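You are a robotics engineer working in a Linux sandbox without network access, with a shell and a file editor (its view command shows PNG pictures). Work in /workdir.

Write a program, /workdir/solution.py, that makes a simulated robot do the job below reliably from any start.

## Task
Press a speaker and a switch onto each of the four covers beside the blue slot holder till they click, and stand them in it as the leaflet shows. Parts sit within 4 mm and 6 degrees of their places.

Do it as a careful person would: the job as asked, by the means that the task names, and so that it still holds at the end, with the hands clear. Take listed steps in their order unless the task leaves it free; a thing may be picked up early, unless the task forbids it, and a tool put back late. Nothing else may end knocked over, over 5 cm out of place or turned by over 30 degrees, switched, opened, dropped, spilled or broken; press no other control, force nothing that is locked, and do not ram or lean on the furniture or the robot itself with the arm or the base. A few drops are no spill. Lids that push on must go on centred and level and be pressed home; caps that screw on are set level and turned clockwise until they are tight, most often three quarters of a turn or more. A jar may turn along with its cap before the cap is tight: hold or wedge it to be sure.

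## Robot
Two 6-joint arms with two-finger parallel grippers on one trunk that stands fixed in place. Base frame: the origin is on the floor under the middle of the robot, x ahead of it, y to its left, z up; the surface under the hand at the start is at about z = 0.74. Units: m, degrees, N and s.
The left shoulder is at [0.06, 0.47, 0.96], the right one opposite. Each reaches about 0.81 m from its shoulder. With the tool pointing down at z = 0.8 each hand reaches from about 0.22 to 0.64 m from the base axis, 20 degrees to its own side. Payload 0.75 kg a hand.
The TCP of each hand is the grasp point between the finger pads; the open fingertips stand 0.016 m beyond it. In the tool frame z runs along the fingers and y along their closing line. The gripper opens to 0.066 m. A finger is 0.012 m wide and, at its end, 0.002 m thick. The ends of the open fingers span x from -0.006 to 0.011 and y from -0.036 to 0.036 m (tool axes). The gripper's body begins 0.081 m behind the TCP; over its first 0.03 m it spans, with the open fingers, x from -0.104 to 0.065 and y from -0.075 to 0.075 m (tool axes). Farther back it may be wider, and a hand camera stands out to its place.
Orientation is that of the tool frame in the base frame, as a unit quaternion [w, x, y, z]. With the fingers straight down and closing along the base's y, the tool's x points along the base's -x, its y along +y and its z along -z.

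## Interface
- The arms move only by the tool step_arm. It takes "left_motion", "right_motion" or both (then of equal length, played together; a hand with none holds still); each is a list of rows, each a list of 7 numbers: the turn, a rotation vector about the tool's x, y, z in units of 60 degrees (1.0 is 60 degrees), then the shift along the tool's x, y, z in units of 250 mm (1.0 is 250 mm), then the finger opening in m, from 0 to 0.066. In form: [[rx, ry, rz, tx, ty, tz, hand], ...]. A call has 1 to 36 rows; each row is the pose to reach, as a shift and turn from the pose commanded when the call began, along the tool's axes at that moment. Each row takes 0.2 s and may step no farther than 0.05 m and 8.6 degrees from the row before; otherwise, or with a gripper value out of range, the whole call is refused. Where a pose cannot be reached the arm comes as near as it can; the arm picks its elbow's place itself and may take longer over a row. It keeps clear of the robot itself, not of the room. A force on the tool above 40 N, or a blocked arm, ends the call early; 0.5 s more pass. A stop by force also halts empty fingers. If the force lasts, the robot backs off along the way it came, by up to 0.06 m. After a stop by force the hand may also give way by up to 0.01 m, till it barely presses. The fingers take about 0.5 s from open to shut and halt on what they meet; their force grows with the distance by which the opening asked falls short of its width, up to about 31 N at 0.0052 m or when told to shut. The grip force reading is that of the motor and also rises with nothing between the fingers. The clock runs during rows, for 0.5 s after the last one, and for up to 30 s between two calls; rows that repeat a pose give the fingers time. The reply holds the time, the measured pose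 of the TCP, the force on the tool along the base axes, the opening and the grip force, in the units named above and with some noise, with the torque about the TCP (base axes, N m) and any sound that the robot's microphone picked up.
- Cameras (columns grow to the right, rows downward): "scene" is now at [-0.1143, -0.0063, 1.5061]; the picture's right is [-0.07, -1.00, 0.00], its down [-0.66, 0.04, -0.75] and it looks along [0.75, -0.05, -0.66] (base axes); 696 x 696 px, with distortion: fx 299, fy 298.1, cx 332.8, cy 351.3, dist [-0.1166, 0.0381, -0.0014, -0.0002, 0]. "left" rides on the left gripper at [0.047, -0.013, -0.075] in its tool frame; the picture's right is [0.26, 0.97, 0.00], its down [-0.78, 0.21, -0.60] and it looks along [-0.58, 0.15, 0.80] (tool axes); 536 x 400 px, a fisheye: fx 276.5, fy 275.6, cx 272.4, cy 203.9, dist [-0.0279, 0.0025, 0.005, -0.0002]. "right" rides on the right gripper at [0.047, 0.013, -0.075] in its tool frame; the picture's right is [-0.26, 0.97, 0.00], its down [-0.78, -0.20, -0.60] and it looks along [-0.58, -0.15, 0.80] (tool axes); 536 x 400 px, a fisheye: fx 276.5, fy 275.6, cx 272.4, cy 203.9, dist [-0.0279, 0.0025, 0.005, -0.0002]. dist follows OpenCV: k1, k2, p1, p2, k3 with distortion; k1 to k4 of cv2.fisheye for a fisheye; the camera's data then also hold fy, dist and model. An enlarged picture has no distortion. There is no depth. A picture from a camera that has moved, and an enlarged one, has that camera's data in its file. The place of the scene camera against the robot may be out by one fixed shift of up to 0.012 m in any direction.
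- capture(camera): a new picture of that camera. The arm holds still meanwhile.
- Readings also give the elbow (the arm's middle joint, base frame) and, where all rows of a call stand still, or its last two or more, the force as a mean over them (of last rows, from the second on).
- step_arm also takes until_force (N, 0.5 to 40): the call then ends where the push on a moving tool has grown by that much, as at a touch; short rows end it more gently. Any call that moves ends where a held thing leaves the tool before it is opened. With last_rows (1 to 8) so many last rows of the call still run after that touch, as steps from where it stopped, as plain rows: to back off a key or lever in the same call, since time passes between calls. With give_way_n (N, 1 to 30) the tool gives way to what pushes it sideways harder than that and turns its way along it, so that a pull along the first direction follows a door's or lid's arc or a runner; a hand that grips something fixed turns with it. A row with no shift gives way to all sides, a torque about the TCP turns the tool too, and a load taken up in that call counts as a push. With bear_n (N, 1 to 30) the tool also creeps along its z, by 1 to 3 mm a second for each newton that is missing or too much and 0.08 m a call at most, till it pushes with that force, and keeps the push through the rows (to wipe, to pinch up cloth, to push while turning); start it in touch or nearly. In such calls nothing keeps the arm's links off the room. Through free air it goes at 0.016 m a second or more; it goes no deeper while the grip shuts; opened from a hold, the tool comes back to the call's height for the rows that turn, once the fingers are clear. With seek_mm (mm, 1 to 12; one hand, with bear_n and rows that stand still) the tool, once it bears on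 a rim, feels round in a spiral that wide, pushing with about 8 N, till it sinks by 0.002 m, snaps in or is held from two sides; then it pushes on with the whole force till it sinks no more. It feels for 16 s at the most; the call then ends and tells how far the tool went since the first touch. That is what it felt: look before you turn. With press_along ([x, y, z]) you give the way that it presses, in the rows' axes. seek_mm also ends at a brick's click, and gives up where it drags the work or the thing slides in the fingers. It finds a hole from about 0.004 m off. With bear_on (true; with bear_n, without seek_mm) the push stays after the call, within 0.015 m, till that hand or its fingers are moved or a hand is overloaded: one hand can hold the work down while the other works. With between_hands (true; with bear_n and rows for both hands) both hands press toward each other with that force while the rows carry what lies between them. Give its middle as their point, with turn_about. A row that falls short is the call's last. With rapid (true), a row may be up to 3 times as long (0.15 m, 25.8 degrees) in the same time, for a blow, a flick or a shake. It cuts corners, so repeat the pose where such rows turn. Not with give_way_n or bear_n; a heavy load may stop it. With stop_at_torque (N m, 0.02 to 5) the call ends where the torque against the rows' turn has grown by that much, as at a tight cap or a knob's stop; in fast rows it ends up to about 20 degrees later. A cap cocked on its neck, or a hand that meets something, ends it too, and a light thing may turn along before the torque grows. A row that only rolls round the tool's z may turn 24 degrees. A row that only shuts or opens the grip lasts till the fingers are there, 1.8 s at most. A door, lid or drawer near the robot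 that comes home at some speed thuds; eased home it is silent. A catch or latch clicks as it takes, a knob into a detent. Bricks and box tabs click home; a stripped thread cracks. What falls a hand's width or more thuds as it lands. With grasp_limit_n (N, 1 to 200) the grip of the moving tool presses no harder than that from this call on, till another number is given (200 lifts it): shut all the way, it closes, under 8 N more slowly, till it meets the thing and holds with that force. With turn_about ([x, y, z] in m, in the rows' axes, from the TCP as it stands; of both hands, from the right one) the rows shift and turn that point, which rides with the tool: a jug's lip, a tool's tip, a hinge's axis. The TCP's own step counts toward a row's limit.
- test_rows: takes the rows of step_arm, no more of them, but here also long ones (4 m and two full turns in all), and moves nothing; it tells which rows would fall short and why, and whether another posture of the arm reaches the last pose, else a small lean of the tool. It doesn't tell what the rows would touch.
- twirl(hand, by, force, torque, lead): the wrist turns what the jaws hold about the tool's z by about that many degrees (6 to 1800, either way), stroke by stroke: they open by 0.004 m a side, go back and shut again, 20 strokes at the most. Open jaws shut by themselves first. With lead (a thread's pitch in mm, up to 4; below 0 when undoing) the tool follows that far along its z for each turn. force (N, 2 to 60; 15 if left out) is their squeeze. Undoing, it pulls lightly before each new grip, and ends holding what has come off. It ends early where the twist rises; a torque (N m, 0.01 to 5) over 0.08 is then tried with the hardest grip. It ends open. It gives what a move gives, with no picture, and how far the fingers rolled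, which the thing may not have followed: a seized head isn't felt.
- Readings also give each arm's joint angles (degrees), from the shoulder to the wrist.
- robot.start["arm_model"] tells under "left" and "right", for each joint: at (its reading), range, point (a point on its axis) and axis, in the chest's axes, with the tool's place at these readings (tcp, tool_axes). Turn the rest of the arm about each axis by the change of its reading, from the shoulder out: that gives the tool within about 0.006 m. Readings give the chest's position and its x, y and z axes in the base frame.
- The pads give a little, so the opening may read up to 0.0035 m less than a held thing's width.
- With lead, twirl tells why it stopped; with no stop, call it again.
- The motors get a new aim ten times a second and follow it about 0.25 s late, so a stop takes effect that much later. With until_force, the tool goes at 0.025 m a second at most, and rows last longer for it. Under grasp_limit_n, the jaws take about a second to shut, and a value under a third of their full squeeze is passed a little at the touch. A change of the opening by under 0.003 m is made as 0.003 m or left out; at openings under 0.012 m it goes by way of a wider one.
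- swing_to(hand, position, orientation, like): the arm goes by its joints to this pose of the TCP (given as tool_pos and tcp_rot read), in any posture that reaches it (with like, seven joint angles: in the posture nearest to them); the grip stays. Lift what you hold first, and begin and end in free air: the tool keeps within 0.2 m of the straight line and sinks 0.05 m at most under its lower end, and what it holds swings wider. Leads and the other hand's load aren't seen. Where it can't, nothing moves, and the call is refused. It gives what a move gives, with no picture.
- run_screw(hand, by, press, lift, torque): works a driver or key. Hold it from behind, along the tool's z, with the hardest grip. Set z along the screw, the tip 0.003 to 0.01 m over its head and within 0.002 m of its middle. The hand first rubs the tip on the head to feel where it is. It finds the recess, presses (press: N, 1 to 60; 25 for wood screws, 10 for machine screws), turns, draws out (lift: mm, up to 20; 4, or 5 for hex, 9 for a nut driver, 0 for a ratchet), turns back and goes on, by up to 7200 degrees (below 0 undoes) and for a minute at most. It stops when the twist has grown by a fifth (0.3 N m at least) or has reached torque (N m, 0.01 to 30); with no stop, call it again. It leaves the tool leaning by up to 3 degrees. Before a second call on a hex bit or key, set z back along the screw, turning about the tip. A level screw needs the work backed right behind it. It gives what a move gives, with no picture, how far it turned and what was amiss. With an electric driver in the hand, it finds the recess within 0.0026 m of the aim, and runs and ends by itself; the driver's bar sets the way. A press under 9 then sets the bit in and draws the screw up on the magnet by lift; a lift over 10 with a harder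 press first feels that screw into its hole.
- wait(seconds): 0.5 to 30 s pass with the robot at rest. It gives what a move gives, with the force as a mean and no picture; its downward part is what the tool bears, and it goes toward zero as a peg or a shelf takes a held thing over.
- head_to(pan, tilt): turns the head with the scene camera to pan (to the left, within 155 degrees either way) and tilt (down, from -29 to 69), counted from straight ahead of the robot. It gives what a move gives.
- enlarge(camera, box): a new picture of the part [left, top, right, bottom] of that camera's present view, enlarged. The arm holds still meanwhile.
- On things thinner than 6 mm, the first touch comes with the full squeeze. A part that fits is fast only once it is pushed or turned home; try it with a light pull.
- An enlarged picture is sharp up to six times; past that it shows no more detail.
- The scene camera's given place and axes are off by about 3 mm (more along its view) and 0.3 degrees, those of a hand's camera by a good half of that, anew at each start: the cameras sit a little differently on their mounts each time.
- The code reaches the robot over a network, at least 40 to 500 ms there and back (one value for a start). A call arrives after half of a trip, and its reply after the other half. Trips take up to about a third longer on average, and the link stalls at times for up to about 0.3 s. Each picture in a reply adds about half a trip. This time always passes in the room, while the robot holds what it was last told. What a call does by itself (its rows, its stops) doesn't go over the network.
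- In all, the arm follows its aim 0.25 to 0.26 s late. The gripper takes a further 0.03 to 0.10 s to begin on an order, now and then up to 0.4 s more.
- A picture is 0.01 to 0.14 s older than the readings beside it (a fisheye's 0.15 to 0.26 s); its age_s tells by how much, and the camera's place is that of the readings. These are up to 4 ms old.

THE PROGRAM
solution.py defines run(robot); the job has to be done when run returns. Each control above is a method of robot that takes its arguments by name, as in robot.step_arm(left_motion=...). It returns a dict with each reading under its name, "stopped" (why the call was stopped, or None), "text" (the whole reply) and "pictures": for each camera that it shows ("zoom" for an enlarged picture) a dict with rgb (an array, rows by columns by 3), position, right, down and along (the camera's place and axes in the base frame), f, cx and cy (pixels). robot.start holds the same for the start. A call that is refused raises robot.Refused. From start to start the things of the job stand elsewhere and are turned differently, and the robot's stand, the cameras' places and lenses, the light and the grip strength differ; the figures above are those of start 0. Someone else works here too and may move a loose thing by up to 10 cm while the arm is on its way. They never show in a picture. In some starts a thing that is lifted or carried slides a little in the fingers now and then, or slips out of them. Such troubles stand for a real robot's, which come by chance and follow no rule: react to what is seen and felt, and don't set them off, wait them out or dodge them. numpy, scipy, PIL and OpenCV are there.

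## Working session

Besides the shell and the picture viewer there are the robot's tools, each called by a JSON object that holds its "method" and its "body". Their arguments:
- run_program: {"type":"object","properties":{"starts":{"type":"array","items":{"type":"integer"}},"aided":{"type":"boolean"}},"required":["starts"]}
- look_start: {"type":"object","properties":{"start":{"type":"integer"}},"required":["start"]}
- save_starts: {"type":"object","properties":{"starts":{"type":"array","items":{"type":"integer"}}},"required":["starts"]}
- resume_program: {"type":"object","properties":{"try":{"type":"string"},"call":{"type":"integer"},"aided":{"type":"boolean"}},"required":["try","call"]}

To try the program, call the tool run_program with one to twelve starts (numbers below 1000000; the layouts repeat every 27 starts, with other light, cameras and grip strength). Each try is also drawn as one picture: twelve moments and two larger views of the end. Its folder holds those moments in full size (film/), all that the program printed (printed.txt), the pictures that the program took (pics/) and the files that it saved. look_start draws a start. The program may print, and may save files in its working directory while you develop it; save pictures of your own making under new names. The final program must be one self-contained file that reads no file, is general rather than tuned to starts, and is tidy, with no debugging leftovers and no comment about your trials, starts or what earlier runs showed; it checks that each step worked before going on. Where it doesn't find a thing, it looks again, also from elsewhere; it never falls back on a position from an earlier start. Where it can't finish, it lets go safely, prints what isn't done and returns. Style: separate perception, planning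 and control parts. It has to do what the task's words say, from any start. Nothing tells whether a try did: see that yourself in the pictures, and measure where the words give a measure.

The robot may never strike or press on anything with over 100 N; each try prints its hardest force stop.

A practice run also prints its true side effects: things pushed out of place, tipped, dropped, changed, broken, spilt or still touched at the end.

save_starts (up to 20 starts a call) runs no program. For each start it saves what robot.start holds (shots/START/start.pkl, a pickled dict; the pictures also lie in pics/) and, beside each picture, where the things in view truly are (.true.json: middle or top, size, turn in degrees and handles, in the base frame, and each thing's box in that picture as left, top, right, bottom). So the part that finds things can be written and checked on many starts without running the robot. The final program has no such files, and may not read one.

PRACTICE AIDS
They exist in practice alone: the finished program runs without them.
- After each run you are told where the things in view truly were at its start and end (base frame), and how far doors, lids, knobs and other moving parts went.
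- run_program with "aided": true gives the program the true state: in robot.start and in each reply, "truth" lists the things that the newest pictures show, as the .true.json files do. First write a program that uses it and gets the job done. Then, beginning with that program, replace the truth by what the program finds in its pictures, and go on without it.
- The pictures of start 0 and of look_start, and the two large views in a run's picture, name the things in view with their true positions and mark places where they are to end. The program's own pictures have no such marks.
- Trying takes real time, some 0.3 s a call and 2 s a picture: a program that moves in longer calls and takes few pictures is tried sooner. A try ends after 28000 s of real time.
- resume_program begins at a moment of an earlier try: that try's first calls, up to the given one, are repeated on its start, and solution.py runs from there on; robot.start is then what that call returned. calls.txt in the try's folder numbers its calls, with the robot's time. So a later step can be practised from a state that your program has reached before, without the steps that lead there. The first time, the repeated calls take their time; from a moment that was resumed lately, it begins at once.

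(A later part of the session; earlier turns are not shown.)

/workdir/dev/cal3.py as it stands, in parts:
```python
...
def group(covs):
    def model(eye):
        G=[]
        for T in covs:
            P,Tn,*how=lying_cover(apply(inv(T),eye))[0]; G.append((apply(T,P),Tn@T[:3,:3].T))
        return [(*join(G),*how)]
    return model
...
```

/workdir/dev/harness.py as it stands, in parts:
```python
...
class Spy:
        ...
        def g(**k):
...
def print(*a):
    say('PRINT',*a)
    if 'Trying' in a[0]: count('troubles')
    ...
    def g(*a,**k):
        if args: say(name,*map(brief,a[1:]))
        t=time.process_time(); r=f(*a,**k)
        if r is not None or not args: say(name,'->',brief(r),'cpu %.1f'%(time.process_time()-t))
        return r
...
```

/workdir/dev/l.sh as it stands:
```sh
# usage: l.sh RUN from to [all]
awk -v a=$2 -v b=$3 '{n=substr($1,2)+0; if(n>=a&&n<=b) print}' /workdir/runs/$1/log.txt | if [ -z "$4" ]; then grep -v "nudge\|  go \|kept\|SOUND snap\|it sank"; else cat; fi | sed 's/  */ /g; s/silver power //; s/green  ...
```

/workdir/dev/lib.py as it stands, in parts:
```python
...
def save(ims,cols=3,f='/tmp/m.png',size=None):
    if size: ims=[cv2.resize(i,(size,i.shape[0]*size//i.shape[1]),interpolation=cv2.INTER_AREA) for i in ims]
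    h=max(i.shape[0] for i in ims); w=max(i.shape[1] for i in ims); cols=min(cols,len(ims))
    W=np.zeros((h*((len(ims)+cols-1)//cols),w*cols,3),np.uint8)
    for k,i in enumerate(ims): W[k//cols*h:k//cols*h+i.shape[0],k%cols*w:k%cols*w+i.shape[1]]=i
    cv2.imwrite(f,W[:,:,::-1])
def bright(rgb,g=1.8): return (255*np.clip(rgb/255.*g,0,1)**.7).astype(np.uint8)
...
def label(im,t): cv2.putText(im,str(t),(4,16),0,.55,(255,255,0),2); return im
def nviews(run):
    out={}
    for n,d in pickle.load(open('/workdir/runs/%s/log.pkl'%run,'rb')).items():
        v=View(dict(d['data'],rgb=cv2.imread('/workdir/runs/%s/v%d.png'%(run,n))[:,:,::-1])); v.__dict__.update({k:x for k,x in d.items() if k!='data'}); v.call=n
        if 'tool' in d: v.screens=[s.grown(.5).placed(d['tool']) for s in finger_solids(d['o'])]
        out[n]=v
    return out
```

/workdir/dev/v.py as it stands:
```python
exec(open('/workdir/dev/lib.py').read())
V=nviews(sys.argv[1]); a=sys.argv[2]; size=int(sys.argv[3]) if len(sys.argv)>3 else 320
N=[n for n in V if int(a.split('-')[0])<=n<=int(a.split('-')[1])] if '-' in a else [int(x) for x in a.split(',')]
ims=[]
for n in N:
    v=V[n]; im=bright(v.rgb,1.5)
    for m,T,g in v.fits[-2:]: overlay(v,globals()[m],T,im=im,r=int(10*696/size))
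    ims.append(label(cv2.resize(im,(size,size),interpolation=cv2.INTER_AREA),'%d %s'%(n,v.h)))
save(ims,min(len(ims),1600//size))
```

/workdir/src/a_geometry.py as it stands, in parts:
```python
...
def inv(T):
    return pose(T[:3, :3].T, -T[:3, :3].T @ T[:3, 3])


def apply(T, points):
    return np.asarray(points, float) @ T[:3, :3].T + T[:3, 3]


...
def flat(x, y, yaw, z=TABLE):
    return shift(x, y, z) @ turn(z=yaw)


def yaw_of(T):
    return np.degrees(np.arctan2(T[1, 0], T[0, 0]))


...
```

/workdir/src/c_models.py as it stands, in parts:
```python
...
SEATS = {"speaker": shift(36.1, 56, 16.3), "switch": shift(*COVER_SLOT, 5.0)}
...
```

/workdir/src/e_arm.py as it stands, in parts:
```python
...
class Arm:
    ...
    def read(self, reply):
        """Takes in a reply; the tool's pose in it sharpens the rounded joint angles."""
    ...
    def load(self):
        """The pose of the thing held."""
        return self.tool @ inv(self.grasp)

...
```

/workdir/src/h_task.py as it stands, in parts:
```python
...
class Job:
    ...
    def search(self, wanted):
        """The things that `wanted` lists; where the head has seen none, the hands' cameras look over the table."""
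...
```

```bash
cd /workdir && grep -c SHORT runs/036_*/log.txt; W=200 sh dev/l.sh 036_start6 40 62 all | cut -c1-170; W=200 sh dev/l.sh 036_start6 74 95 all | cut -c1-170; python3 dev/v.py 036_start6 60,62 500
```

```text
runs/036_start0/log.txt:0
runs/036_start1/log.txt:0
runs/036_start2/log.txt:0
runs/036_start3/log.txt:0
runs/036_start4/log.txt:0
runs/036_start5/log.txt:0
runs/036_start6/log.txt:2
runs/036_start7/log.txt:0
[40 66s] go left [389. 9. 825.] err [ 0.4 0.8 -1.6] [ 0. 0.2 -0.3] q [ 56. 54. 49. -5. 78. 139.]
[41 66s] TRUE cover [344. -6. 749.] -93.00 0 [0.74, 0.759]
[41 66s] fit 41 lying_cover 1.00 153 off [-0.3 0.9 -0.1 0.1 0. -0.4]
[42 68s] go left [390. 9. 764.] err [-2.2 1.2 -2. ] [0.5 0.1 0. ] q [ 56. 59. 51. -6. 71. 139.]
[43 70s] nudge left [ 2.2 -1.2 -2. ] left [0.6 0.6 1.6] F [-6.6 10.9 2. ]
[43 70s] TAKE left cover<[342.3 -7.7 739.9] -93> G(w34.4 o54 t0 c0.0) 200
[44 71s] grip left (0, 200) -> 34.30
[45 73s] go left [390. 8. 803.] err [-0.2 -0.1 0.1] [ 0. 0. -0.1] q [ 56. 56. 48. -6. 76. 139.]
[46 73s] TRUE cover [343. -6. 795.] -93.00 0 [0.785, 0.804]
[46 73s] fit 46 raised 0.80 94 off [-0.6 0.3 1.9 0.4 -1. 0.4]
[46 73s] LAY left <[305. -10. 740.] 90> 54
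[47 80s] go left [258. -28. 804.] err [ 0.2 0.4 -1.4] [0.2 0.1 0.1] q [ 70. 47. 66. -5. 66. -24.]
[48 81s] SHORT [('left hand out of reach, approached as far as the arm can', "row 4 (row 4: the arm would meet the robot's body; short by 0.004 m and 0.0 degrees)")]
[48 81s] go left [258. -28. 764.] err [-0.6 0.6 4.7] [0.1 0.1 0.1] q [ 70. 50. 67. -5. 62. -24.]
[49 82s] nudge left [ 0.6 -0.6 -2.2] left [ 1.2 -2. 1.8] F [-1.6 5.3 2.7]
[50 84s] nudge left [ 1.2 -2. -2.2] left [ 1.2 -1.5 0.9] F [-3. 9. 1.]
[51 84s] nudge left [ 1.2 -1.5 -2.2] left [ 0.7 -0.6 0.3] F [-3.2 8.8 2.1]
[52 86s] nudge left [ 0.7 -0.6 -0.1] left [-0.2 1.9 -0.1] F [-4. 10.4 2. ]
[53 86s] nudge left [-0.2 1.9 -0.1] left [-0.3 2. -0.1] F [-3.4 9.5 0.9]
[54 88s] nudge left [-0.3 2. -0.1] left [-0.4 2.2 -0.5] F [-2.3 6.7 1.5]
[55 89s] nudge left [-0.4 2.2 -0.5] left [0.3 0.4 0.1] F [ 4. -12. 1.1]
[56 90s] grip left (54,) -> 54.30
[57 92s] go left [257. -27. 803.] err [-0.1 -0.9 6.4] [-0.2 0.2 -0.2] q [ 70. 47. 64. -5. 69. -25.]
[58 92s] TRUE cover [306. -7. 749.] 90.00 0 [0.74, 0.759]
[58 92s] fit 58 lying_cover 0.89 135 off [-0.1 0.1 -0.9 0.1 0.1 -0.3]
[58 92s] kept k58 fit_part
[58 92s] FIT_PART cover<[304.9 -10.1 739.1] 89> speaker
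[58 92s] plan_picking -> (0.34 left G(w13.2 o19 t0 c0.0) fit) cpu 0.0
[58 92s] COME_TO left speaker<[368.8 109.4 752.7] -80> G(w13.2 o19 t0 c0.0)
[59 95s] go left [372. 110. 807.] err [-2.1 -0.5 6.2] [ 0. 0. -0.6] q [51. 36. 86. -6. 59. 57.]
[60 95s] TRUE speaker [369. 111. 756.] -85.00 0 [0.753, 0.759]
[60 95s] fit 60 speaker 0.55 101 off [ 1.2 -1. -0.9 -0.1 0.2 -5. ]
[61 98s] go left [372. 108. 782.] err [-0.7 1.6 5.9] [0.2 0.1 0.5] q [51. 39. 86. -6. 56. 53.]
[62 98s] TRUE speaker [369. 111. 756.] -85.00 0 [0.753, 0.759]
[62 98s] fit 62 speaker 0.45 79 off [-0.1 -0.1 0.2 -0. -0. 0.2]
[74 112s] go left [373. 106. 807.] err [ 0.4 -0.3 8. ] [-0.3 -0.2 -0.2] q [51. 36. 85. -5. 59. 52.]
[74 112s] PRINT Trying again: the left hand missed a speaker.
[74 112s] RECOVER
[76 115s] grip left (31.0,) -> 31.00
[77 117s] go left [374. 106. 851.] err [ 0.6 -0.4 6.2] [-0.2 -0. 0. ] q [51. 32. 82. -5. 65. 52.]
[79 121s] go left [328. 464. 961.] err [0.5 0.7 0.1] [ 0.2 -0.2 0.3] q [ 0. -14. 124. -0. 70. 0.]
[81 123s] kept k81 advance
[83 123s] SURVEY 0 [] (cover<[539.9 -29.7 740. ] -129> cover<[ 328.6 -156.5 740. ] -88> cover<[ 560.8 -243.2 740. ] 67> cover<[303.7 -9.2 740. ] 89>) (board<[341.5 161.8 
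[83 123s] plan_next_cover -> (bring cover<[303.7 -9.2 740. ] 89> <[303.7 -9.2 740. ] 89> None None) cpu 0.9
[83 123s] kept k83 fit_part
[83 123s] FIT_PART cover<[303.7 -9.2 740. ] 89> speaker
[83 123s] plan_picking -> (0.34 left G(w13.2 o19 t0 c0.0) fit) cpu 0.0
[83 123s] COME_TO left speaker<[365.9 144.9 752.7] -80> G(w13.2 o19 t0 c0.0)
[84 130s] go left [369. 145. 807.] err [ 0.7 0.5 -0.1] [ 0. 0.2 -0.3] q [48. 32. 94. -5. 54. 54.]
[85 130s] TRUE speaker [366. 147. 756.] -85.00 0 [0.753, 0.759]
[85 130s] fit 85 speaker 0.54 100 off [ 0.8 -0.5 -1. -0.1 0.2 -4.8]
[86 132s] go left [369. 144. 782.] err [-0.4 1.2 0.1] [0.1 0.1 0.6] q [48. 35. 95. -6. 51. 50.]
[87 132s] TRUE speaker [366. 147. 756.] -85.00 0 [0.753, 0.759]
[87 132s] fit 87 speaker 0.42 73 off [ 0. -0. 0. -0. -0.4 -1.2]
[88 134s] go left [369. 144. 776.] err [-0.9 0.5 -0.2] [ 0.3 0.3 -0.4] q [48. 36. 95. -5. 51. 52.]
[89 135s] nudge left [ 0.9 -0.5 -2.2] left [ 1. -0.4 -0. ] F [-1. 0.7 0.9]
[90 136s] nudge left [ 1. -0.4 -2.2] left [-0.7 0.4 1. ] F [-0.3 -1. 2.7]
[90 136s] TAKE left speaker<[365.5 143.9 751.8] -81> G(w13.2 o19 t0 c0.0) 15
[91 138s] grip left (0, 15) -> 13.10
[92 140s] go left [369. 144. 815.] err [ 0.6 -0.3 0.2] [-0.1 -0.1 -0. ] q [48. 31. 94. -5. 55. 53.]
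[93 144s] go left [309. 27. 821.] err [ 0.8 0.3 -0.7] [0. 0. 0.1] q [ 62. 41. 75. -5. 65. -121.]
[94 144s] TRUE speaker [314. 30. 805.] 86.00 0 [0.802, 0.808]
[94 144s] fit 94 speaker 0.55 76 off [ 0. -0.3 0.2 -1.5 -2.2 -4.3]
[95 144s] TRUE cover [306. -7. 749.] 90.00 0 [0.74, 0.759]
[95 144s] fit 95 lying_cover 0.99 123 off [-0.7 -1. -0.5 0. -0.1 -0.1]
```

View /tmp/m.png

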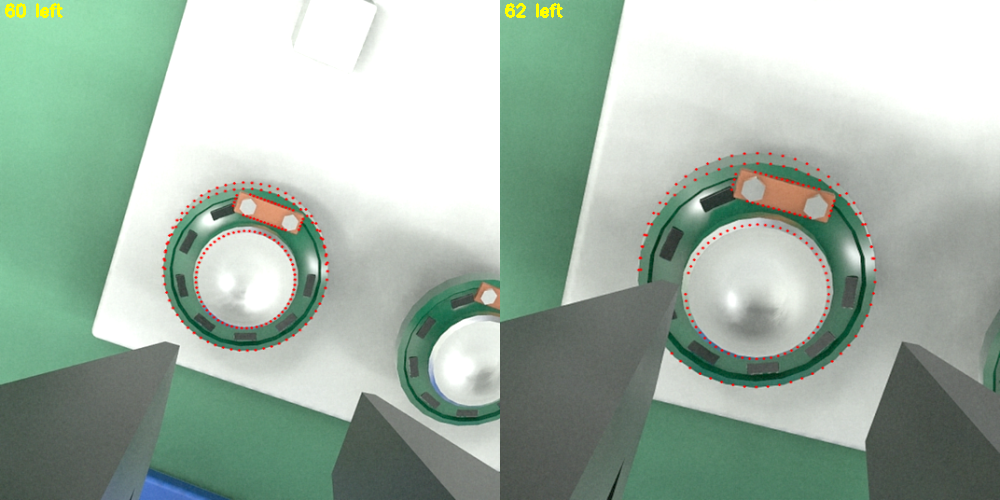

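```bash
cd /workdir && python3 - <<'E'
exec(open('/workdir/dev/lib.py').read())
V=nviews('036_start0'); ims=[]
for n in (101,113,126):
    ims.append(label(cv2.resize(bright(V[n].rgb,1.6),(500,500),interpolation=cv2.INTER_AREA),n))
save(ims,3)
E
W=200 sh dev/l.sh 036_start3 250 288 | cut -c1-260; W=200 sh dev/l.sh 036_start3 256 264 all | cut -c1-170; W=200 sh dev/l.sh 036_start7 40 56 all | cut -c1-260;  W=200 sh dev/l.sh 036_start6 462 500 | cut -c1-200
```

```text
[250 420s] FIT_PART -> True cpu 18.4
[250 420s] STAND_COVER cover<[350.9 22.7 739.3] -179>
[250 420s] TAKE_COVER left cover<[350.9 22.7 739.3] -179> G(w34.4 o54 t12 c0.5)
[254 428s] TRUE cover [350. 23. 749.] 180.00 0 [0.74, 0.759]
[254 428s] fit 254 lying_cover 0.92 120 off [-0.1 1. 0.3 -0.1 0.1 -0.5]
[259 434s] TAKE left cover<[351. 21.7 739.6] 179> G(w34.4 o54 t12 c0.5) 200
[260 435s] grip left (0, 200) -> 33.90
[262 437s] TRUE cover [351. 22. 794.] 180.00 0 [0.784, 0.803]
[262 437s] fit 262 raised 0.64 84 off [ 0.2 0.3 -1.2 -1. -0.2 0.1]
[263 440s] STOP stopped in row 4 (left hand): the held thing left the tool; the commanded pose is now the measured one
[263 440s] SOUND thud
[263 440s] PRINT Trying again: left arm: stopped in row 4 (left hand): the held thing left the tool; the commanded pose is now the measured one.
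[263 440s] RECOVER
[266 443s] grip left (12.0,) -> 12.00
[272 450s] SURVEY 1 ['speaker', 'switch'] (cover<[604.5 39.7 740. ] -91> cover<[ 585.9 -114.8 740. ] -89> cover<[351.5 22.2 740. ] 179>) (board<[392.6 219.7 740. ] -94>) speakers [415. 236. 753.] [418
[274 454s] TRUE white parts board [391. 221. 747.] -94.00 0 [0.74, 0.754]
[278 462s] TRUE cover [350. 23. 749.] 180.00 0 [0.74, 0.759]
[280 465s] TRUE speaker [313. -32. 758.] 180.00 0 [0.756, 0.761]
[282 468s] TRUE cover [604. 40. 749.] -92.00 0 [0.74, 0.759]
[286 475s] TRUE grey tray [415. 405. 751.] -90.00 0 [0.74, 0.762]
[286 475s] PRINT Trying again: the next cover is not to be seen.
[286 475s] RECOVER
[288 477s] grip left (65.69999999999999,) -> 65.70
[256 431s] nudge left [-0.1 3. -2.2] left [0.9 0.6 0.5] F [ 1.4 -3.9 -0.4]
[257 432s] nudge left [ 0.9 0.6 -2.2] left [ 1.1 -0.3 0.5] F [ 1.4 -3.9 0.8]
[258 433s] nudge left [ 1.1 -0.3 -1.9] left [ 0.4 -0.5 -1.8] F [-1.5 0.8 1.4]
[259 434s] nudge left [ 0.4 -0.5 -1.8] left [-0.2 -0.4 -0.8] F [ 0.5 -1.4 2.3]
[259 434s] TAKE left cover<[351. 21.7 739.6] 179> G(w34.4 o54 t12 c0.5) 200
[260 435s] grip left (0, 200) -> 33.90
[261 437s] go left [361. -25. 806.] err [ 0.7 -1.2 -0.3] [-0.1 0. 0.1] q [ 61. 51. 59. -7. 65. -119.]
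[262 437s] TRUE cover [351. 22. 794.] 180.00 0 [0.784, 0.803]
[262 437s] fit 262 raised 0.64 84 off [ 0.2 0.3 -1.2 -1. -0.2 0.1]
[263 440s] STOP stopped in row 4 (left hand): the held thing left the tool; the commanded pose is now the measured one
[263 440s] SOUND thud
[263 440s] PRINT Trying again: left arm: stopped in row 4 (left hand): the held thing left the tool; the commanded pose is now the measured one.
[263 440s] RECOVER
[40 62s] go left [395. 11. 825.] err [-0.4 -0.1 -1.3] [ 0.2 0.1 -0.2] q [ 53. 53. 50. 3. 75. 140.]
[41 62s] TRUE cover [355. -10. 749.] -90.00 0 [0.74, 0.759]
[41 62s] fit 41 lying_cover 0.99 152 off [-0.2 0.8 -0.6 0.1 -0. -0.3]
[42 65s] go left [396. 11. 764.] err [-0.8 1.5 -3.1] [0.2 0.4 0. ] q [ 53. 58. 52. 3. 67. 140.]
[43 66s] nudge left [ 0.8 -1.5 -0.9] left [-1.6 1.3 -0.7] F [-6.2 9.5 1.3]
[44 67s] nudge left [-1.6 1.3 -0.7] left [-1.6 1.1 -0.7] F [ 1.8 -3.4 -0.1]
[45 68s] nudge left [-1.6 1.1 -0.7] left [-0.2 -0.5 0.9] F [ 3.2 -5.6 -1.2]
[45 68s] TAKE left cover<[348.8 -7.9 739.4] -90> G(w34.4 o54 t0 c0.0) 200
[46 69s] grip left (0, 200) -> 34.30
[47 71s] go left [396. 12. 804.] err [2.1 0.3 0.5] [-0. -0.2 0.3] q [ 53. 55. 49. 3. 74. 140.]
[48 71s] TRUE cover [358. -10. 794.] -90.00 0 [0.785, 0.804]
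[48 71s] fit 48 raised 0.81 94 off [ 0.7 0.1 1.1 1.2 -1.3 0.1]
[48 71s] LAY left <[305. -15. 740.] 90> 54
[49 77s] STOP stopped in row 19 (left hand): the held thing left the tool; the commanded pose is now the measured one
[49 77s] PRINT Trying again: left arm: stopped in row 19 (left hand): the held thing left the tool; the commanded pose is now the measured one.
[49 77s] RECOVER
[52 80s] grip left (12.0,) -> 12.00
[53 82s] go left [276. -36. 869.] err [ 1.9 -4. 11.3] [-1.3 -0.7 0.1] q [66. 40. 62. 2. 69. -5.]
[55 87s] go left [320. 476. 960.] err [-0.8 -0. 0.1] [ 0. -0.1 -0.2] q [ 0. -14. 124. -0. 70. -0.]
[56 88s] kept k56 advance
[463 849s] TAKE left switch<[254.9 280.8 740.8] 102> G(w26.8 o35 t99 c0.0) 15
[464 850s] grip left (0, 15) -> 26.00
[466 852s] TRUE switch [249. 286. 791.] 112.00 91 [0.787, 0.795]
[466 852s] fit 466 switch 0.66 195 off [ 0.9 -0.4 3.1 -15.4 -0.1 -0.5] tilt 91
[466 852s] HAND_OVER left <[370. -25. 810.] 84> G(w6 o20 t0 c0.0)
[467 858s] STOP stopped in row 3 (left hand): the held thing left the tool; the commanded pose is now the measured one
[467 858s] PRINT Trying again: left arm: stopped in row 3 (left hand): the held thing left the tool; the commanded pose is now the measured one.
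[467 858s] RECOVER
[470 862s] grip left (12.0,) -> 12.00
[476 869s] SURVEY 3 ['speaker'] (cover<[350.3 -26.9 740. ] 119>) (board<[341.6 162. 740. ] -85>) speakers [283. -23. 762.] switches [277. 221. 745.]
[476 869s] plan_next_cover -> (bring cover<[350.3 -26.9 740. ] 119> <[350.3 -26.9 740. ] 119> None None) cpu 1.0
[476 869s] FIT_PART cover<[350.3 -26.9 740. ] 119> switch
[476 869s] EXAMINE glint<[277.4 220.8 745. ] 0>
[478 875s] TRUE switch [278. 222. 743.] 117.00 90 [0.74, 0.747]
[480 878s] TRUE switch [278. 222. 743.] 117.00 90 [0.74, 0.747]
[480 878s] find 478 480 0.71 464 [ 0.71 -2.13 -4.09] z [ 0.48 -0.88 -0. ] y [ 0.88 0.48 -0.01] knob 2.54
[480 878s] settle 2.6 [ 2.5 0.7 -0. -0. -0. 0. ]
[480 878s] FIND_KNOB switch<[276.6 221.3 743.5] -165> 2.54
[480 878s] EXAMINE -> True cpu 6.1
[480 878s] plan_picking -> (10.12 left G(w13.5 o21 t90 c1.0) set down) cpu 0.2
[480 878s] COME_TO left switch<[276.6 221.3 743.5] -165> G(w13.5 o21 t90 c1.0)
[482 888s] TRUE switch [278. 222. 743.] 117.00 90 [0.74, 0.747]
[482 888s] fit 482 switch 0.73 208 off [ 3.6 0.6 -0.7 -0.1 -0.4 -0. ] tilt 90
[484 891s] TRUE switch [278. 222. 743.] 117.00 90 [0.74, 0.747]
[484 891s] fit 484 switch 0.65 191 off [-0.7 -0. 0.1 0. 0.2 0.5] tilt 90
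[488 898s] TAKE left switch<[276.8 222. 740.6] -99> G(w13.5 o21 t90 c1.0) 15
[489 899s] grip left (0, 15) -> 13.90
[491 901s] TRUE switch [280. 219. 793.] -61.00 77 [0.788, 0.798]
[491 901s] fit 491 switch 0.63 200 off [ -1.7 -0.3 -0.2 0.1 -13.8 0.5] tilt 75
[491 901s] SET_DOWN left ()
[491 901s] LAY left <[264. 100. 748.5] -90> 22.90
[497 914s] grip left (22.9,) -> 22.90
[498 916s] FIT_PART -> False cpu 12.5
```

View /tmp/m.png

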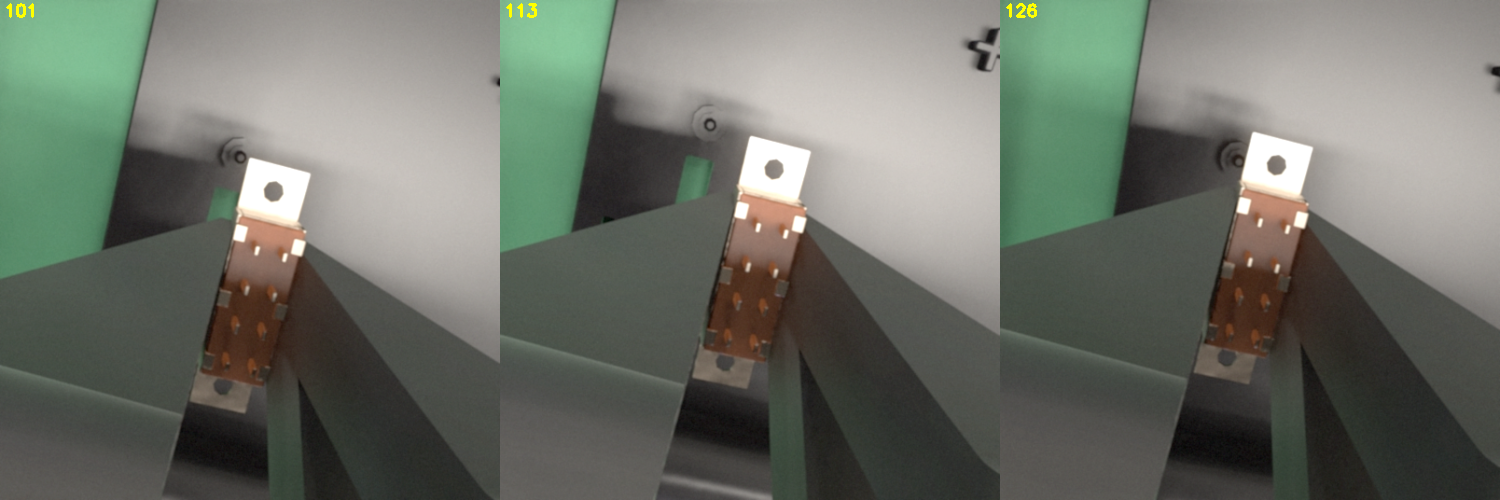

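```bash
cd /workdir && grep "SURVEY" runs/036_start3/log.txt | sed -n 4,5p; grep "SURVEY" runs/036_start7/log.txt | sed -n 2,4p; python3 - <<'E'
exec(open('/workdir/dev/lib.py').read())
ims=[]
for r,ns in (('036_start3',(271,272)),('036_start7',(57,58))):
    V=nviews(r)
    for n in ns: ims.append(label(cv2.resize(bright(V[n].rgb,1.3),(600,600),interpolation=cv2.INTER_AREA),n))
save(ims,2)
E
```

```text
[272 450s] SURVEY 1 ['speaker', 'switch'] (cover<[604.5  39.7 740. ] -91> cover<[ 585.9 -114.8  740. ] -89> cover<[351.5  22.2 740. ] 179>) (board<[392.6 219.7 740. ] -94>) speakers [415. 236. 753.] [418. 272. 753.] switches [313. 249. 745.] [363. 285. 751.]
[295 484s] SURVEY 1 ['speaker', 'switch'] (cover<[604.5  39.7 740. ] -91> cover<[ 585.9 -114.8  740. ] -89> cover<[351.5  22.2 740. ] 179>) (board<[392.6 219.7 740. ] -94>) speakers [415. 236. 753.] [418. 272. 753.] switches [313. 249. 745.] [363. 285. 751.]
[39 56s] SURVEY 0 [] (cover<[ 333.6 -157.6  740. ] -89> cover<[348.   -8.1 740. ] -90> cover<[556.2 -12.7 740. ] -92> cover<[ 556.7 -221.7  740. ] 122>) (board<[327.5 148.3 740. ] -84>) speakers [355.  97. 753.] [352. 133. 753.] [348. 168. 753.] [345. 203. 753.] switches [316. 115. 751.] [262. 119. 745.] [258. 195. 745.] [260. 241. 745.]
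[58 88s] SURVEY 0 [] (cover<[ 333.6 -157.6  740. ] -90> cover<[556.2 -12.7 740. ] -92> cover<[ 556.7 -221.7  740. ] 122>) (board<[327.5 148.  740. ] -84>) speakers [355.  96. 753.] [352. 133. 753.] [348. 168. 753.] [345. 203. 753.] switches [317. 115. 751.] [262. 119. 745.] [258. 195. 745.] [260. 241. 745.]
[71 110s] SURVEY 0 [] (cover<[ 333.6 -157.6  740. ] -90> cover<[532.9 -29.5 740. ] -91> cover<[ 556.7 -221.7  740. ] 122>) (board<[327.5 148.  740. ] -84>) speakers [355.  96. 753.] [352. 133. 753.] [348. 168. 753.] [345. 204. 753.] switches [317. 115. 751.] [262. 119. 745.] [258. 195. 745.] [260. 241. 745.]
```

View /tmp/m.png

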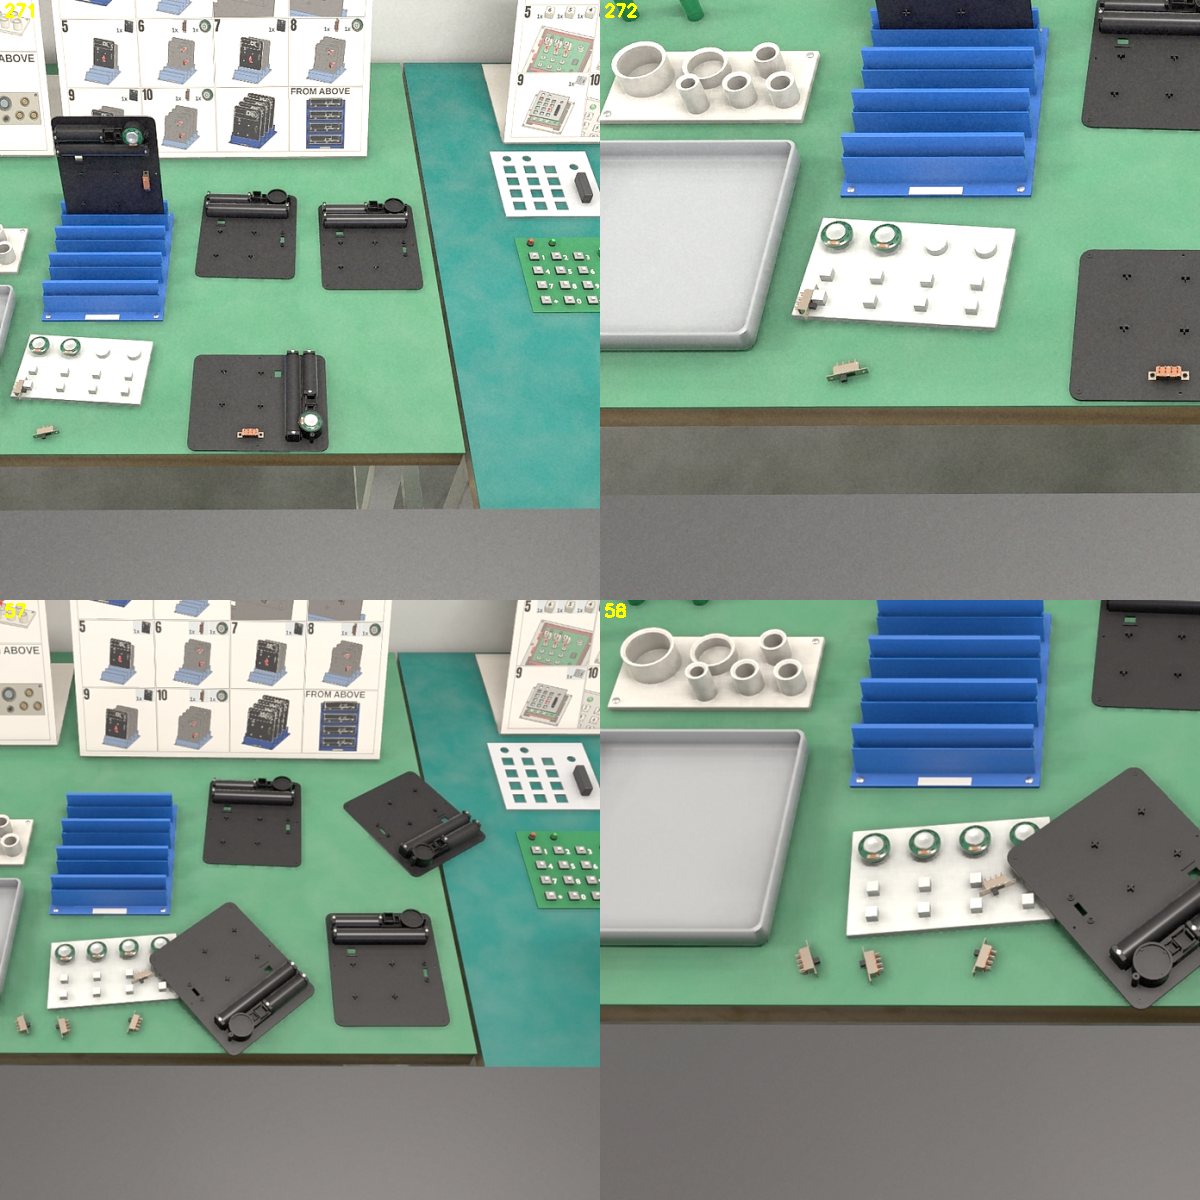

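```bash
cd /workdir && cat > dev/rel.py <<'E'
exec(open('/workdir/dev/lib.py').read())
import re
def rows(run,kind):
  for d in sorted(glob.glob('/workdir/runs/%s_start*'%run)):
    L=open(d+'/log.txt').read().split('\n'); V=pickle.load(open(d+'/log.pkl','rb')); TR={}
    for l in L:
        m=re.match(r'\[(\d+) .*TRUE (.*?) \[(.*?)\] (\S+) (\S+)',l)
        if m: TR[int(m.group(1))]=(m.group(2),np.array(m.group(3).split(),float),float(m.group(4)) if m.group(4)!='None' else 0)
    for l in L:
        m=re.match(r'\[(\d+) .*press (\w+) (\w+) \[(.*)\]',l)
        if not m: continue
        n=int(m.group(1)); c=max(k for k in V if k<n and V[k].get('fits') and V[k]['fits'][-1][0]=='lying_cover'); p=max(k for k in V if k<c and V[k].get('fits') and V[k]['fits'][-1][0] in SEATS)
        if V[p]['fits'][-1][0]!=kind or kind not in TR[p][0] or 'cover' not in TR[c][0]: continue
        C=V[c]['fits'][-1][1]; C=flat(*C[:2,3],yaw_of(C),C[2,3]); P,G=V[p]['fits'][-1][1:]
        mid=(0,0,3.0 if kind=='switch' else 2.9); Ct=flat(*TR[c][1][:2],TR[c][2],740.0); true=apply(inv(Ct),TR[p][1])
        nxt=[k for k in TR if k>n and 'cover' in TR[k][0]]; mv=apply(inv(Ct),TR[min(nxt)][1])[:2] if nxt else None
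        yield d.split('/')[-1],n,p,m.group(2)[0],m.group(3)[0],apply(inv(C),apply(P,mid))-true,apply(inv(C),apply(G,mid))-true,mv,np.array(m.group(4).split(),float)[:3]
if __name__=='__main__':
  for kind in sys.argv[2:]:
    R=list(rows(sys.argv[1],kind))
    for r in R: print(r[0][9:],r[1],r[3],r[4],'fit',r[5].round(1),'guess',r[6].round(1),'cover moved',r[7].round(1),'tool',r[8])
    for s in 'lr':
        E=np.array([r[5] for r in R if r[3]==s]); print(kind,s,len(E),E.mean(0),E.std(0))
E
python3 dev/rel.py 036 switch speaker | sed 's/  */ /g'
```

```text
0 109 l F fit [-0.1 0. -0.4] guess [ 0. -2.2 -3. ] cover moved [ 5. -0.9] tool [-1. -1.1 -2.9]
0 122 l F fit [-0. -0.2 -0.1] guess [-0. -0.5 -0.7] cover moved [-1. 2.] tool [-1. -1.4 -1.8]
0 135 l F fit [-0.2 0. 1.7] guess [-0.2 0. 1.3] cover moved [ 1. -0.] tool [-2. -0.2 -2. ]
0 145 l F fit [1.2 0.8 0.6] guess [1.2 0.8 0.5] cover moved [-1. 0.] tool [-0.6 -0.4 -1.8]
0 213 l T fit [-0.5 0.2 0.8] guess [-0.4 0.1 1.3] cover moved [ 1. -0.] tool [-0.6 -0.5 -3.9]
0 325 r F fit [ 0.5 -1.2 -0.9] guess [ 0.7 -0.7 0.8] cover moved [-3.1 1.9] tool [ 6. -4.7 -5.2]
0 334 r T fit [-0.1 -0.1 -1. ] guess [-0. -0.2 -2.5] cover moved [ 4. -0.8] tool [ 3.9 -1. -5.5]
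0 445 l T fit [-0.6 0.2 0.7] guess [-0.8 -1.3 -0.1] cover moved [-1. -1.] tool [-2.1 -1. -5.2]
0 566 r T fit [ 0.6 -0.7 -1.3] guess [ 0.9 -0.4 0.8] cover moved [ 0. -1.] tool [ 1.4 -1.1 -4.6]
1 131 l F fit [-0.8 0.5 -0.3] guess [-0.6 -1.9 -1.9] cover moved [ 1.1 -3. ] tool [ 0. -0.2 -5.2]
1 142 l T fit [-0. 0. -0.2] guess [-0.1 -0. -1.6] cover moved [1. 0.] tool [ 0.2 0.6 -4.1]
1 251 r T fit [-0.3 -0. -1.5] guess [-0.1 0.6 0.9] cover moved [ 3. -3.] tool [ 3.8 -4.8 -5.8]
1 376 r F fit [-1.1 -0.1 -0.8] guess [-0.9 0.4 1.7] cover moved [ 1. -0.] tool [ 4.9 -3.3 -9.4]
1 386 r T fit [-0.8 0.8 -0.1] guess [-0.6 -0.3 -5.9] cover moved [ 0. -0.] tool [ 0.1 -0.3 -3.9]
1 555 r T fit [ 0.2 -1.4 -0.8] guess [0.4 0.6 0. ] cover moved [-2. 2.] tool [ -1.6 0.3 -10.7]
2 129 l F fit [ 0.9 0.5 -0. ] guess [ 1. -0.2 2. ] cover moved [1. 1.] tool [-5.1 -3.3 -6.4]
2 142 l T fit [ 0.2 0.3 -0.3] guess [ 0.2 -0. -3.3] cover moved [-1. -1.] tool [-1.4 -1.4 -3.6]
2 246 l F fit [ 0.9 0.5 -1.6] guess [ 1. -0.1 -2.8] cover moved [ 9. -0.7] tool [ 0.9 -1.3 -4.2]
2 257 l T fit [-0.7 -0. -0.4] guess [-0.6 -0.4 -1.7] cover moved [ 1. -1.] tool [ 0.1 -0.2 -3.7]
2 367 r T fit [-1.2 -0.5 -1.4] guess [-0.9 -0.8 -1.6] cover moved [ 3. -0.9] tool [ 2. -2. -2.5]
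2 487 r T fit [ 0.6 -1.2 -1.3] guess [ 0.8 -0.4 -0.7] cover moved [ 4. -0.9] tool [ 3.5 -1.3 -4.1]
3 113 r F fit [ 0.5 -0.2 -1.9] guess [ 0.8 1.1 -0.5] cover moved [ 1. -0.2] tool [-5.7 5.4 -5.9]
3 125 r T fit [-0.7 0.3 1.3] guess [-1. -0. -0.3] cover moved [-1.8 1.3] tool [-2.6 2.5 -4.1]
3 237 r F fit [ 0.2 -0.7 -0.7] guess [ 0.5 -1.4 1.8] cover moved [ 1. -1.] tool [ 0.2 -2.3 -3.4]
3 247 r T fit [-0. -0.3 0.5] guess [-0. -0.3 -1.4] cover moved [-1. 1.] tool [-0.7 -1.2 -6.7]
4 122 r T fit [-0.4 0.5 -0.6] guess [-0.2 0.5 1.4] cover moved [2. 0.3] tool [ 1.5 -0.3 -7.4]
4 251 r T fit [-0.7 -0.5 -1.2] guess [-0.4 -0.4 1. ] cover moved [0. 0.] tool [ 0.7 -1.1 -6.9]
4 381 r T fit [ 0. -0.8 -0.7] guess [ 0.1 -0.8 0.1] cover moved [ 0. -0.] tool [ 0.5 -0.9 -6.4]
4 533 r T fit [ 0.8 -0.7 -1.2] guess [ 1. -0.4 -0.8] cover moved [0. 0.] tool [ 0.8 -0.7 -6. ]
5 121 r T fit [-0.2 0.1 -0.5] guess [-0. 0.4 -1.6] cover moved [ 2. -1.] tool [ 2.3 -1.7 -5.1]
5 238 r T fit [ 0.5 -0.6 -0.2] guess [ 0.6 -0.7 0.7] cover moved [ 1. -1.] tool [ 1.6 -2. -5.9]
5 366 r T fit [ 0.1 0.2 -1.1] guess [ 0.3 0.4 -0.6] cover moved [ 1. -1.] tool [ 0.9 -1.2 -4.2]
5 483 l F fit [ 0.3 -0.1 -0.2] guess [ 0.3 -1.6 -3.4] cover moved [ 5. 10.] tool [-2.8 0.4 -4.1]
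6 147 l T fit [-0.4 0.3 -0.7] guess [-0.4 0.4 -3. ] cover moved [1. 0.] tool [-1.3 -0.7 -3.9]
6 263 r T fit [-0.1 1.1 -0.5] guess [-0.1 0.6 1.5] cover moved [-0. -2.] tool [-0.6 -1.5 -7.4]
6 379 r T fit [-0. -0.3 0.6] guess [ 0. -0.8 0.2] cover moved [0. 1.] tool [ 0.4 0.9 -3.5]
6 542 r T fit [-0.2 -0.8 -0. ] guess [-0.3 -1.8 1.1] cover moved [ 0.9 -0.5] tool [ 0.7 -1.7 -5.8]
switch l 14 [ 0. 0.23 -0.03] [0.6 0.27 0.75]
switch r 23 [-0.08 -0.3 -0.67] [0.54 0.6 0.74]
0 79 l T fit [-0.2 0.1 0.3] guess [-0.2 0.2 0.3] cover moved [ 1. -1.] tool [-0.4 -0.5 -5. ]
0 280 l T fit [0.7 0. 0.4] guess [ 0.7 -0.1 0.4] cover moved [2. 0.] tool [-0.3 -0.4 -4.8]
0 414 l T fit [-0.4 -0.2 -0.5] guess [-0.4 0.3 -0.5] cover moved [ 1. -1.] tool [-3. -1. -3.6]
0 526 l T fit [ 1. 0.1 -0.4] guess [ 0.9 0.8 -0.4] cover moved [1. 1.] tool [-0.6 -0.6 -4.6]
1 104 l T fit [ 0.3 -0.1 -0.3] guess [ 0.3 -0.4 -0.4] cover moved [0. 1.] tool [-0.3 1.2 -7.8]
1 208 l T fit [-0.1 0.5 -1.1] guess [ 0.1 0.1 -1.1] cover moved [ 2. -2.] tool [-1. -0.3 -4.5]
1 334 l T fit [ 0.8 1. -1.3] guess [ 0.8 -0.3 -1.6] cover moved [ 1. -2.] tool [-1.1 -0.4 -3.8]
1 499 l F fit [ 0.5 0.2 -0.2] guess [ 0.2 -0.3 -0.7] cover moved [ 1. -3.] tool [-0.5 -0.7 -2.9]
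1 512 l T fit [ 0.2 -0.2 0.4] guess [ 0.4 0.4 -0.2] cover moved [-4. -0.1] tool [-1. 0.1 -2.1]
2 82 l T fit [-0.9 0.9 -1.4] guess [-0.8 -0.3 -1.7] cover moved [1. 0.] tool [-1.5 -0.7 -5. ]
2 211 l T fit [-0.2 0.5 -0.5] guess [-0.2 1.6 -0.7] cover moved [1. 0.] tool [-1.8 -1. -5.8]
2 318 l T fit [ 0.2 -0.1 -0.6] guess [ 0.2 -1. -0.6] cover moved [1. 0.] tool [ 0.1 -0.1 -6.6]
2 444 l T fit [ 0.4 0.8 -1.1] guess [ 0.4 0.7 -1.1] cover moved [ 0. -1.] tool [-1.5 -0.6 -5.5]
3 70 l T fit [-0.7 0.6 -1.2] guess [-0.5 1. -1.4] cover moved [ 1. -0.2] tool [-0.2 -0.9 -4.4]
3 190 l T fit [-0.1 -0.4 0.1] guess [ 0. -1. -0.] cover moved [2. 3.] tool [-0.3 0.9 -6.4]
4 83 l T fit [ 0.8 0.7 -0.7] guess [ 0.8 1.4 -1. ] cover moved [-0.8 -1.2] tool [-1.5 -0.6 -1.7]
4 208 l T fit [-0.3 0.7 -1.2] guess [-0.3 0.9 -1.5] cover moved [ 1.2 -0.8] tool [-0.9 -0.6 -5.3]
4 313 r F fit [0.3 0.4 0.2] guess [ 0.3 0.6 -0.6] cover moved [2.8 1.5] tool [ 0.5 2.3 -3.9]
4 325 r F fit [ 0.2 -0.3 0.9] guess [ 0.2 -0.3 0.8] cover moved [-1.7 -2.3] tool [ 1.2 -0.6 -4.6]
4 337 r T fit [ 0.6 -0. 0.6] guess [ 0.6 -0. 0.6] cover moved [1. 0.2] tool [ 1.1 -0.1 -4.7]
4 491 l T fit [ 0. 0.4 -0.2] guess [-0. 0.2 -1. ] cover moved [-2. 0.] tool [-1.8 -0.8 -4.7]
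5 79 l T fit [ 0.5 0.7 -0.2] guess [ 0.6 0.5 -0.3] cover moved [ 2. -1.] tool [-0.2 -0.4 -2.5]
5 195 l T fit [ 0.4 0.2 -0.1] guess [ 0.5 0.5 -0.5] cover moved [2. 0.] tool [-1.4 -0.8 -2.5]
5 317 l T fit [ 0.2 0.4 -0.6] guess [ 0.3 0.7 -0.7] cover moved [ 0. -1.] tool [-1.3 -0.9 -2.6]
5 448 l T fit [ 0.5 0.9 -1. ] guess [ 0.5 -0.3 -1.1] cover moved [ 1. -2.] tool [-0.4 -0.6 -5.4]
6 103 l T fit [-0. -0.2 -0.8] guess [ 0. 0.1 -1. ] cover moved [1. 1.] tool [-0.6 -0.3 -5. ]
6 218 l T fit [ 0.9 0.2 -0.4] guess [ 0.9 -0.3 -1.2] cover moved [0. 2.] tool [-1.7 2.4 -4.5]
6 335 l T fit [-0.5 0.3 -0.5] guess [-0.6 -0.7 -1.1] cover moved [ 0. -1.] tool [-1.6 -0.4 -4.3]
6 447 l T fit [ 0.2 -0.9 0.4] guess [ 0.5 -1.1 -0.3] cover moved [-3.1 0.6] tool [-2.8 -0. -4.8]
speaker l 26 [ 0.16 0.27 -0.5 ] [0.48 0.45 0.54]
speaker r 3 [0.37 0.03 0.56] [0.17 0.33 0.3 ]
```

```bash
cd /workdir && cat > dev/nud.py <<'E'
import sys,glob,re
import numpy as np
np.set_printoptions(precision=2,suppress=True)
R=[]
for d in sorted(glob.glob('/workdir/runs/%s_start*'%sys.argv[1])):
    L=open(d+'/log.txt').read().split('\n'); k=0; ctx=''
    for l in L:
        m=re.search(r'(COME_TO|TAKE_COVER|LAY|TAKE|LOWER_INTO|DRAG_COVER|HAND_OVER) [lrc]',l)
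        if m: ctx=m.group(1)
        m=re.search(r'go (\w+) \[(.*?)\] err.* q \[(.*)\]',l)
        if m: k=0; p=np.array(m.group(2).split(),float); q=np.array(m.group(3).split(),float)
        m=re.search(r'nudge (\w+) \[(.*?)\] left \[(.*?)\]',l)
        if m and ctx in('COME_TO','TAKE','TAKE_COVER') and p[2]<790:
            w,e=(np.array(m.group(i).split(),float) for i in (2,3)); r=p[:2]-(60,470 if m.group(1)=='left' else -470); r/=np.linalg.norm(r); B=np.array([[r[0],r[1],0],[-r[1],r[0],0],[0,0,1]])
            R.append(np.r_[k,B@w,-B@e,q[2]]); k+=1
R=np.array(R)
def show(n,m): 
    if m.sum(): print('%-28s'%n,m.sum(),'mean',R[m,4:7].mean(0),'std',R[m,4:7].std(0),'med|.|',np.median(abs(R[m,4:7]),0))
down=R[:,3]<-1.5
show('first',down&(R[:,0]==0)); show('later down',down&(R[:,0]>0)); show('level',R[:,3]>-0.5); show('short',(R[:,3]<-0.5)&~down)
for a,b in ((-9,-1.2),(-1.2,-0.4),(-0.4,0.4),(0.4,1.2),(1.2,9)): show('later down radial %g..%g'%(a,b),down&(R[:,0]>0)&(R[:,1]>a)&(R[:,1]<=b))
for a,b in ((0,55),(55,70),(70,200)): show('later down elbow %g..%g'%(a,b),down&(R[:,0]>0)&(R[:,7]>a)&(R[:,7]<=b))
E
python3 dev/nud.py 036; sed -n 1,200p src/a_geometry.py | grep -n "def \|class " 
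```

```text
first                        158 mean [-0.25  0.04 -0.43] std [0.9  0.52 0.99] med|.| [0.67 0.34 0.55]
later down                   131 mean [0.2  0.06 0.3 ] std [1.14 0.45 1.15] med|.| [0.74 0.32 0.6 ]
level                        135 mean [-0.02  0.02 -0.28] std [0.95 0.56 0.73] med|.| [0.72 0.43 0.3 ]
short                        86 mean [ 0.13  0.08 -0.09] std [1.08 0.49 0.98] med|.| [0.8  0.4  0.65]
later down radial -9..-1.2   28 mean [1.64 0.19 1.19] std [1.09 0.46 0.98] med|.| [1.88 0.36 1.35]
later down radial -1.2..-0.4 21 mean [0.65 0.17 0.52] std [0.61 0.46 0.78] med|.| [0.78 0.38 0.5 ]
later down radial -0.4..0.4  44 mean [-0.18 -0.04  0.2 ] std [0.59 0.47 0.91] med|.| [0.34 0.29 0.5 ]
later down radial 0.4..1.2   33 mean [-0.71  0.01 -0.31] std [0.67 0.41 1.29] med|.| [0.63 0.26 0.6 ]
later down radial 1.2..9     5 mean [-0.34  0.07 -0.64] std [0.73 0.32 0.57] med|.| [0.89 0.23 0.6 ]
later down elbow 0..55       13 mean [1.04 0.34 1.34] std [1.07 0.58 1.12] med|.| [1.43 0.65 2.1 ]
later down elbow 55..70      21 mean [-0.56 -0.08 -0.02] std [0.45 0.49 1.32] med|.| [0.59 0.38 0.6 ]
later down elbow 70..200     97 mean [0.26 0.05 0.24] std [1.16 0.41 1.03] med|.| [0.74 0.28 0.6 ]
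21:def rot(vector):
25:def rotvec(R):
34:def pose(R=None, p=(0, 0, 0)):
42:def shift(x=0.0, y=0.0, z=0.0):
46:def turn(x=0.0, y=0.0, z=0.0):
50:def step(x):
54:def unstep(T):
58:def inv(T):
62:def apply(T, points):
66:def blend(A, B, t):
70:def gap(A, B):
75:def alike(A, B, limits):
80:def unlike(poses, count, limits):
89:def unit(v):
93:def square_up(M):
98:def flat(x, y, yaw, z=TABLE):
102:def yaw_of(T):
106:def wrap(angle):
110:def from_quaternion(q):
115:def to_quaternion(T):
121:def angle_between(a, b):
125:def turning(a, b):
135:def aim(p, yaw=0.0, lean=0.0):
140:class Chain:
144:    def __init__(self, model, chest):
155:    def joints(self, q):
165:    def forward(self, q):
168:    def jacobian(self, q):
172:    def inverse(self, target, q):
184:    def posture(self, target):
197:    def room(self, q):
```

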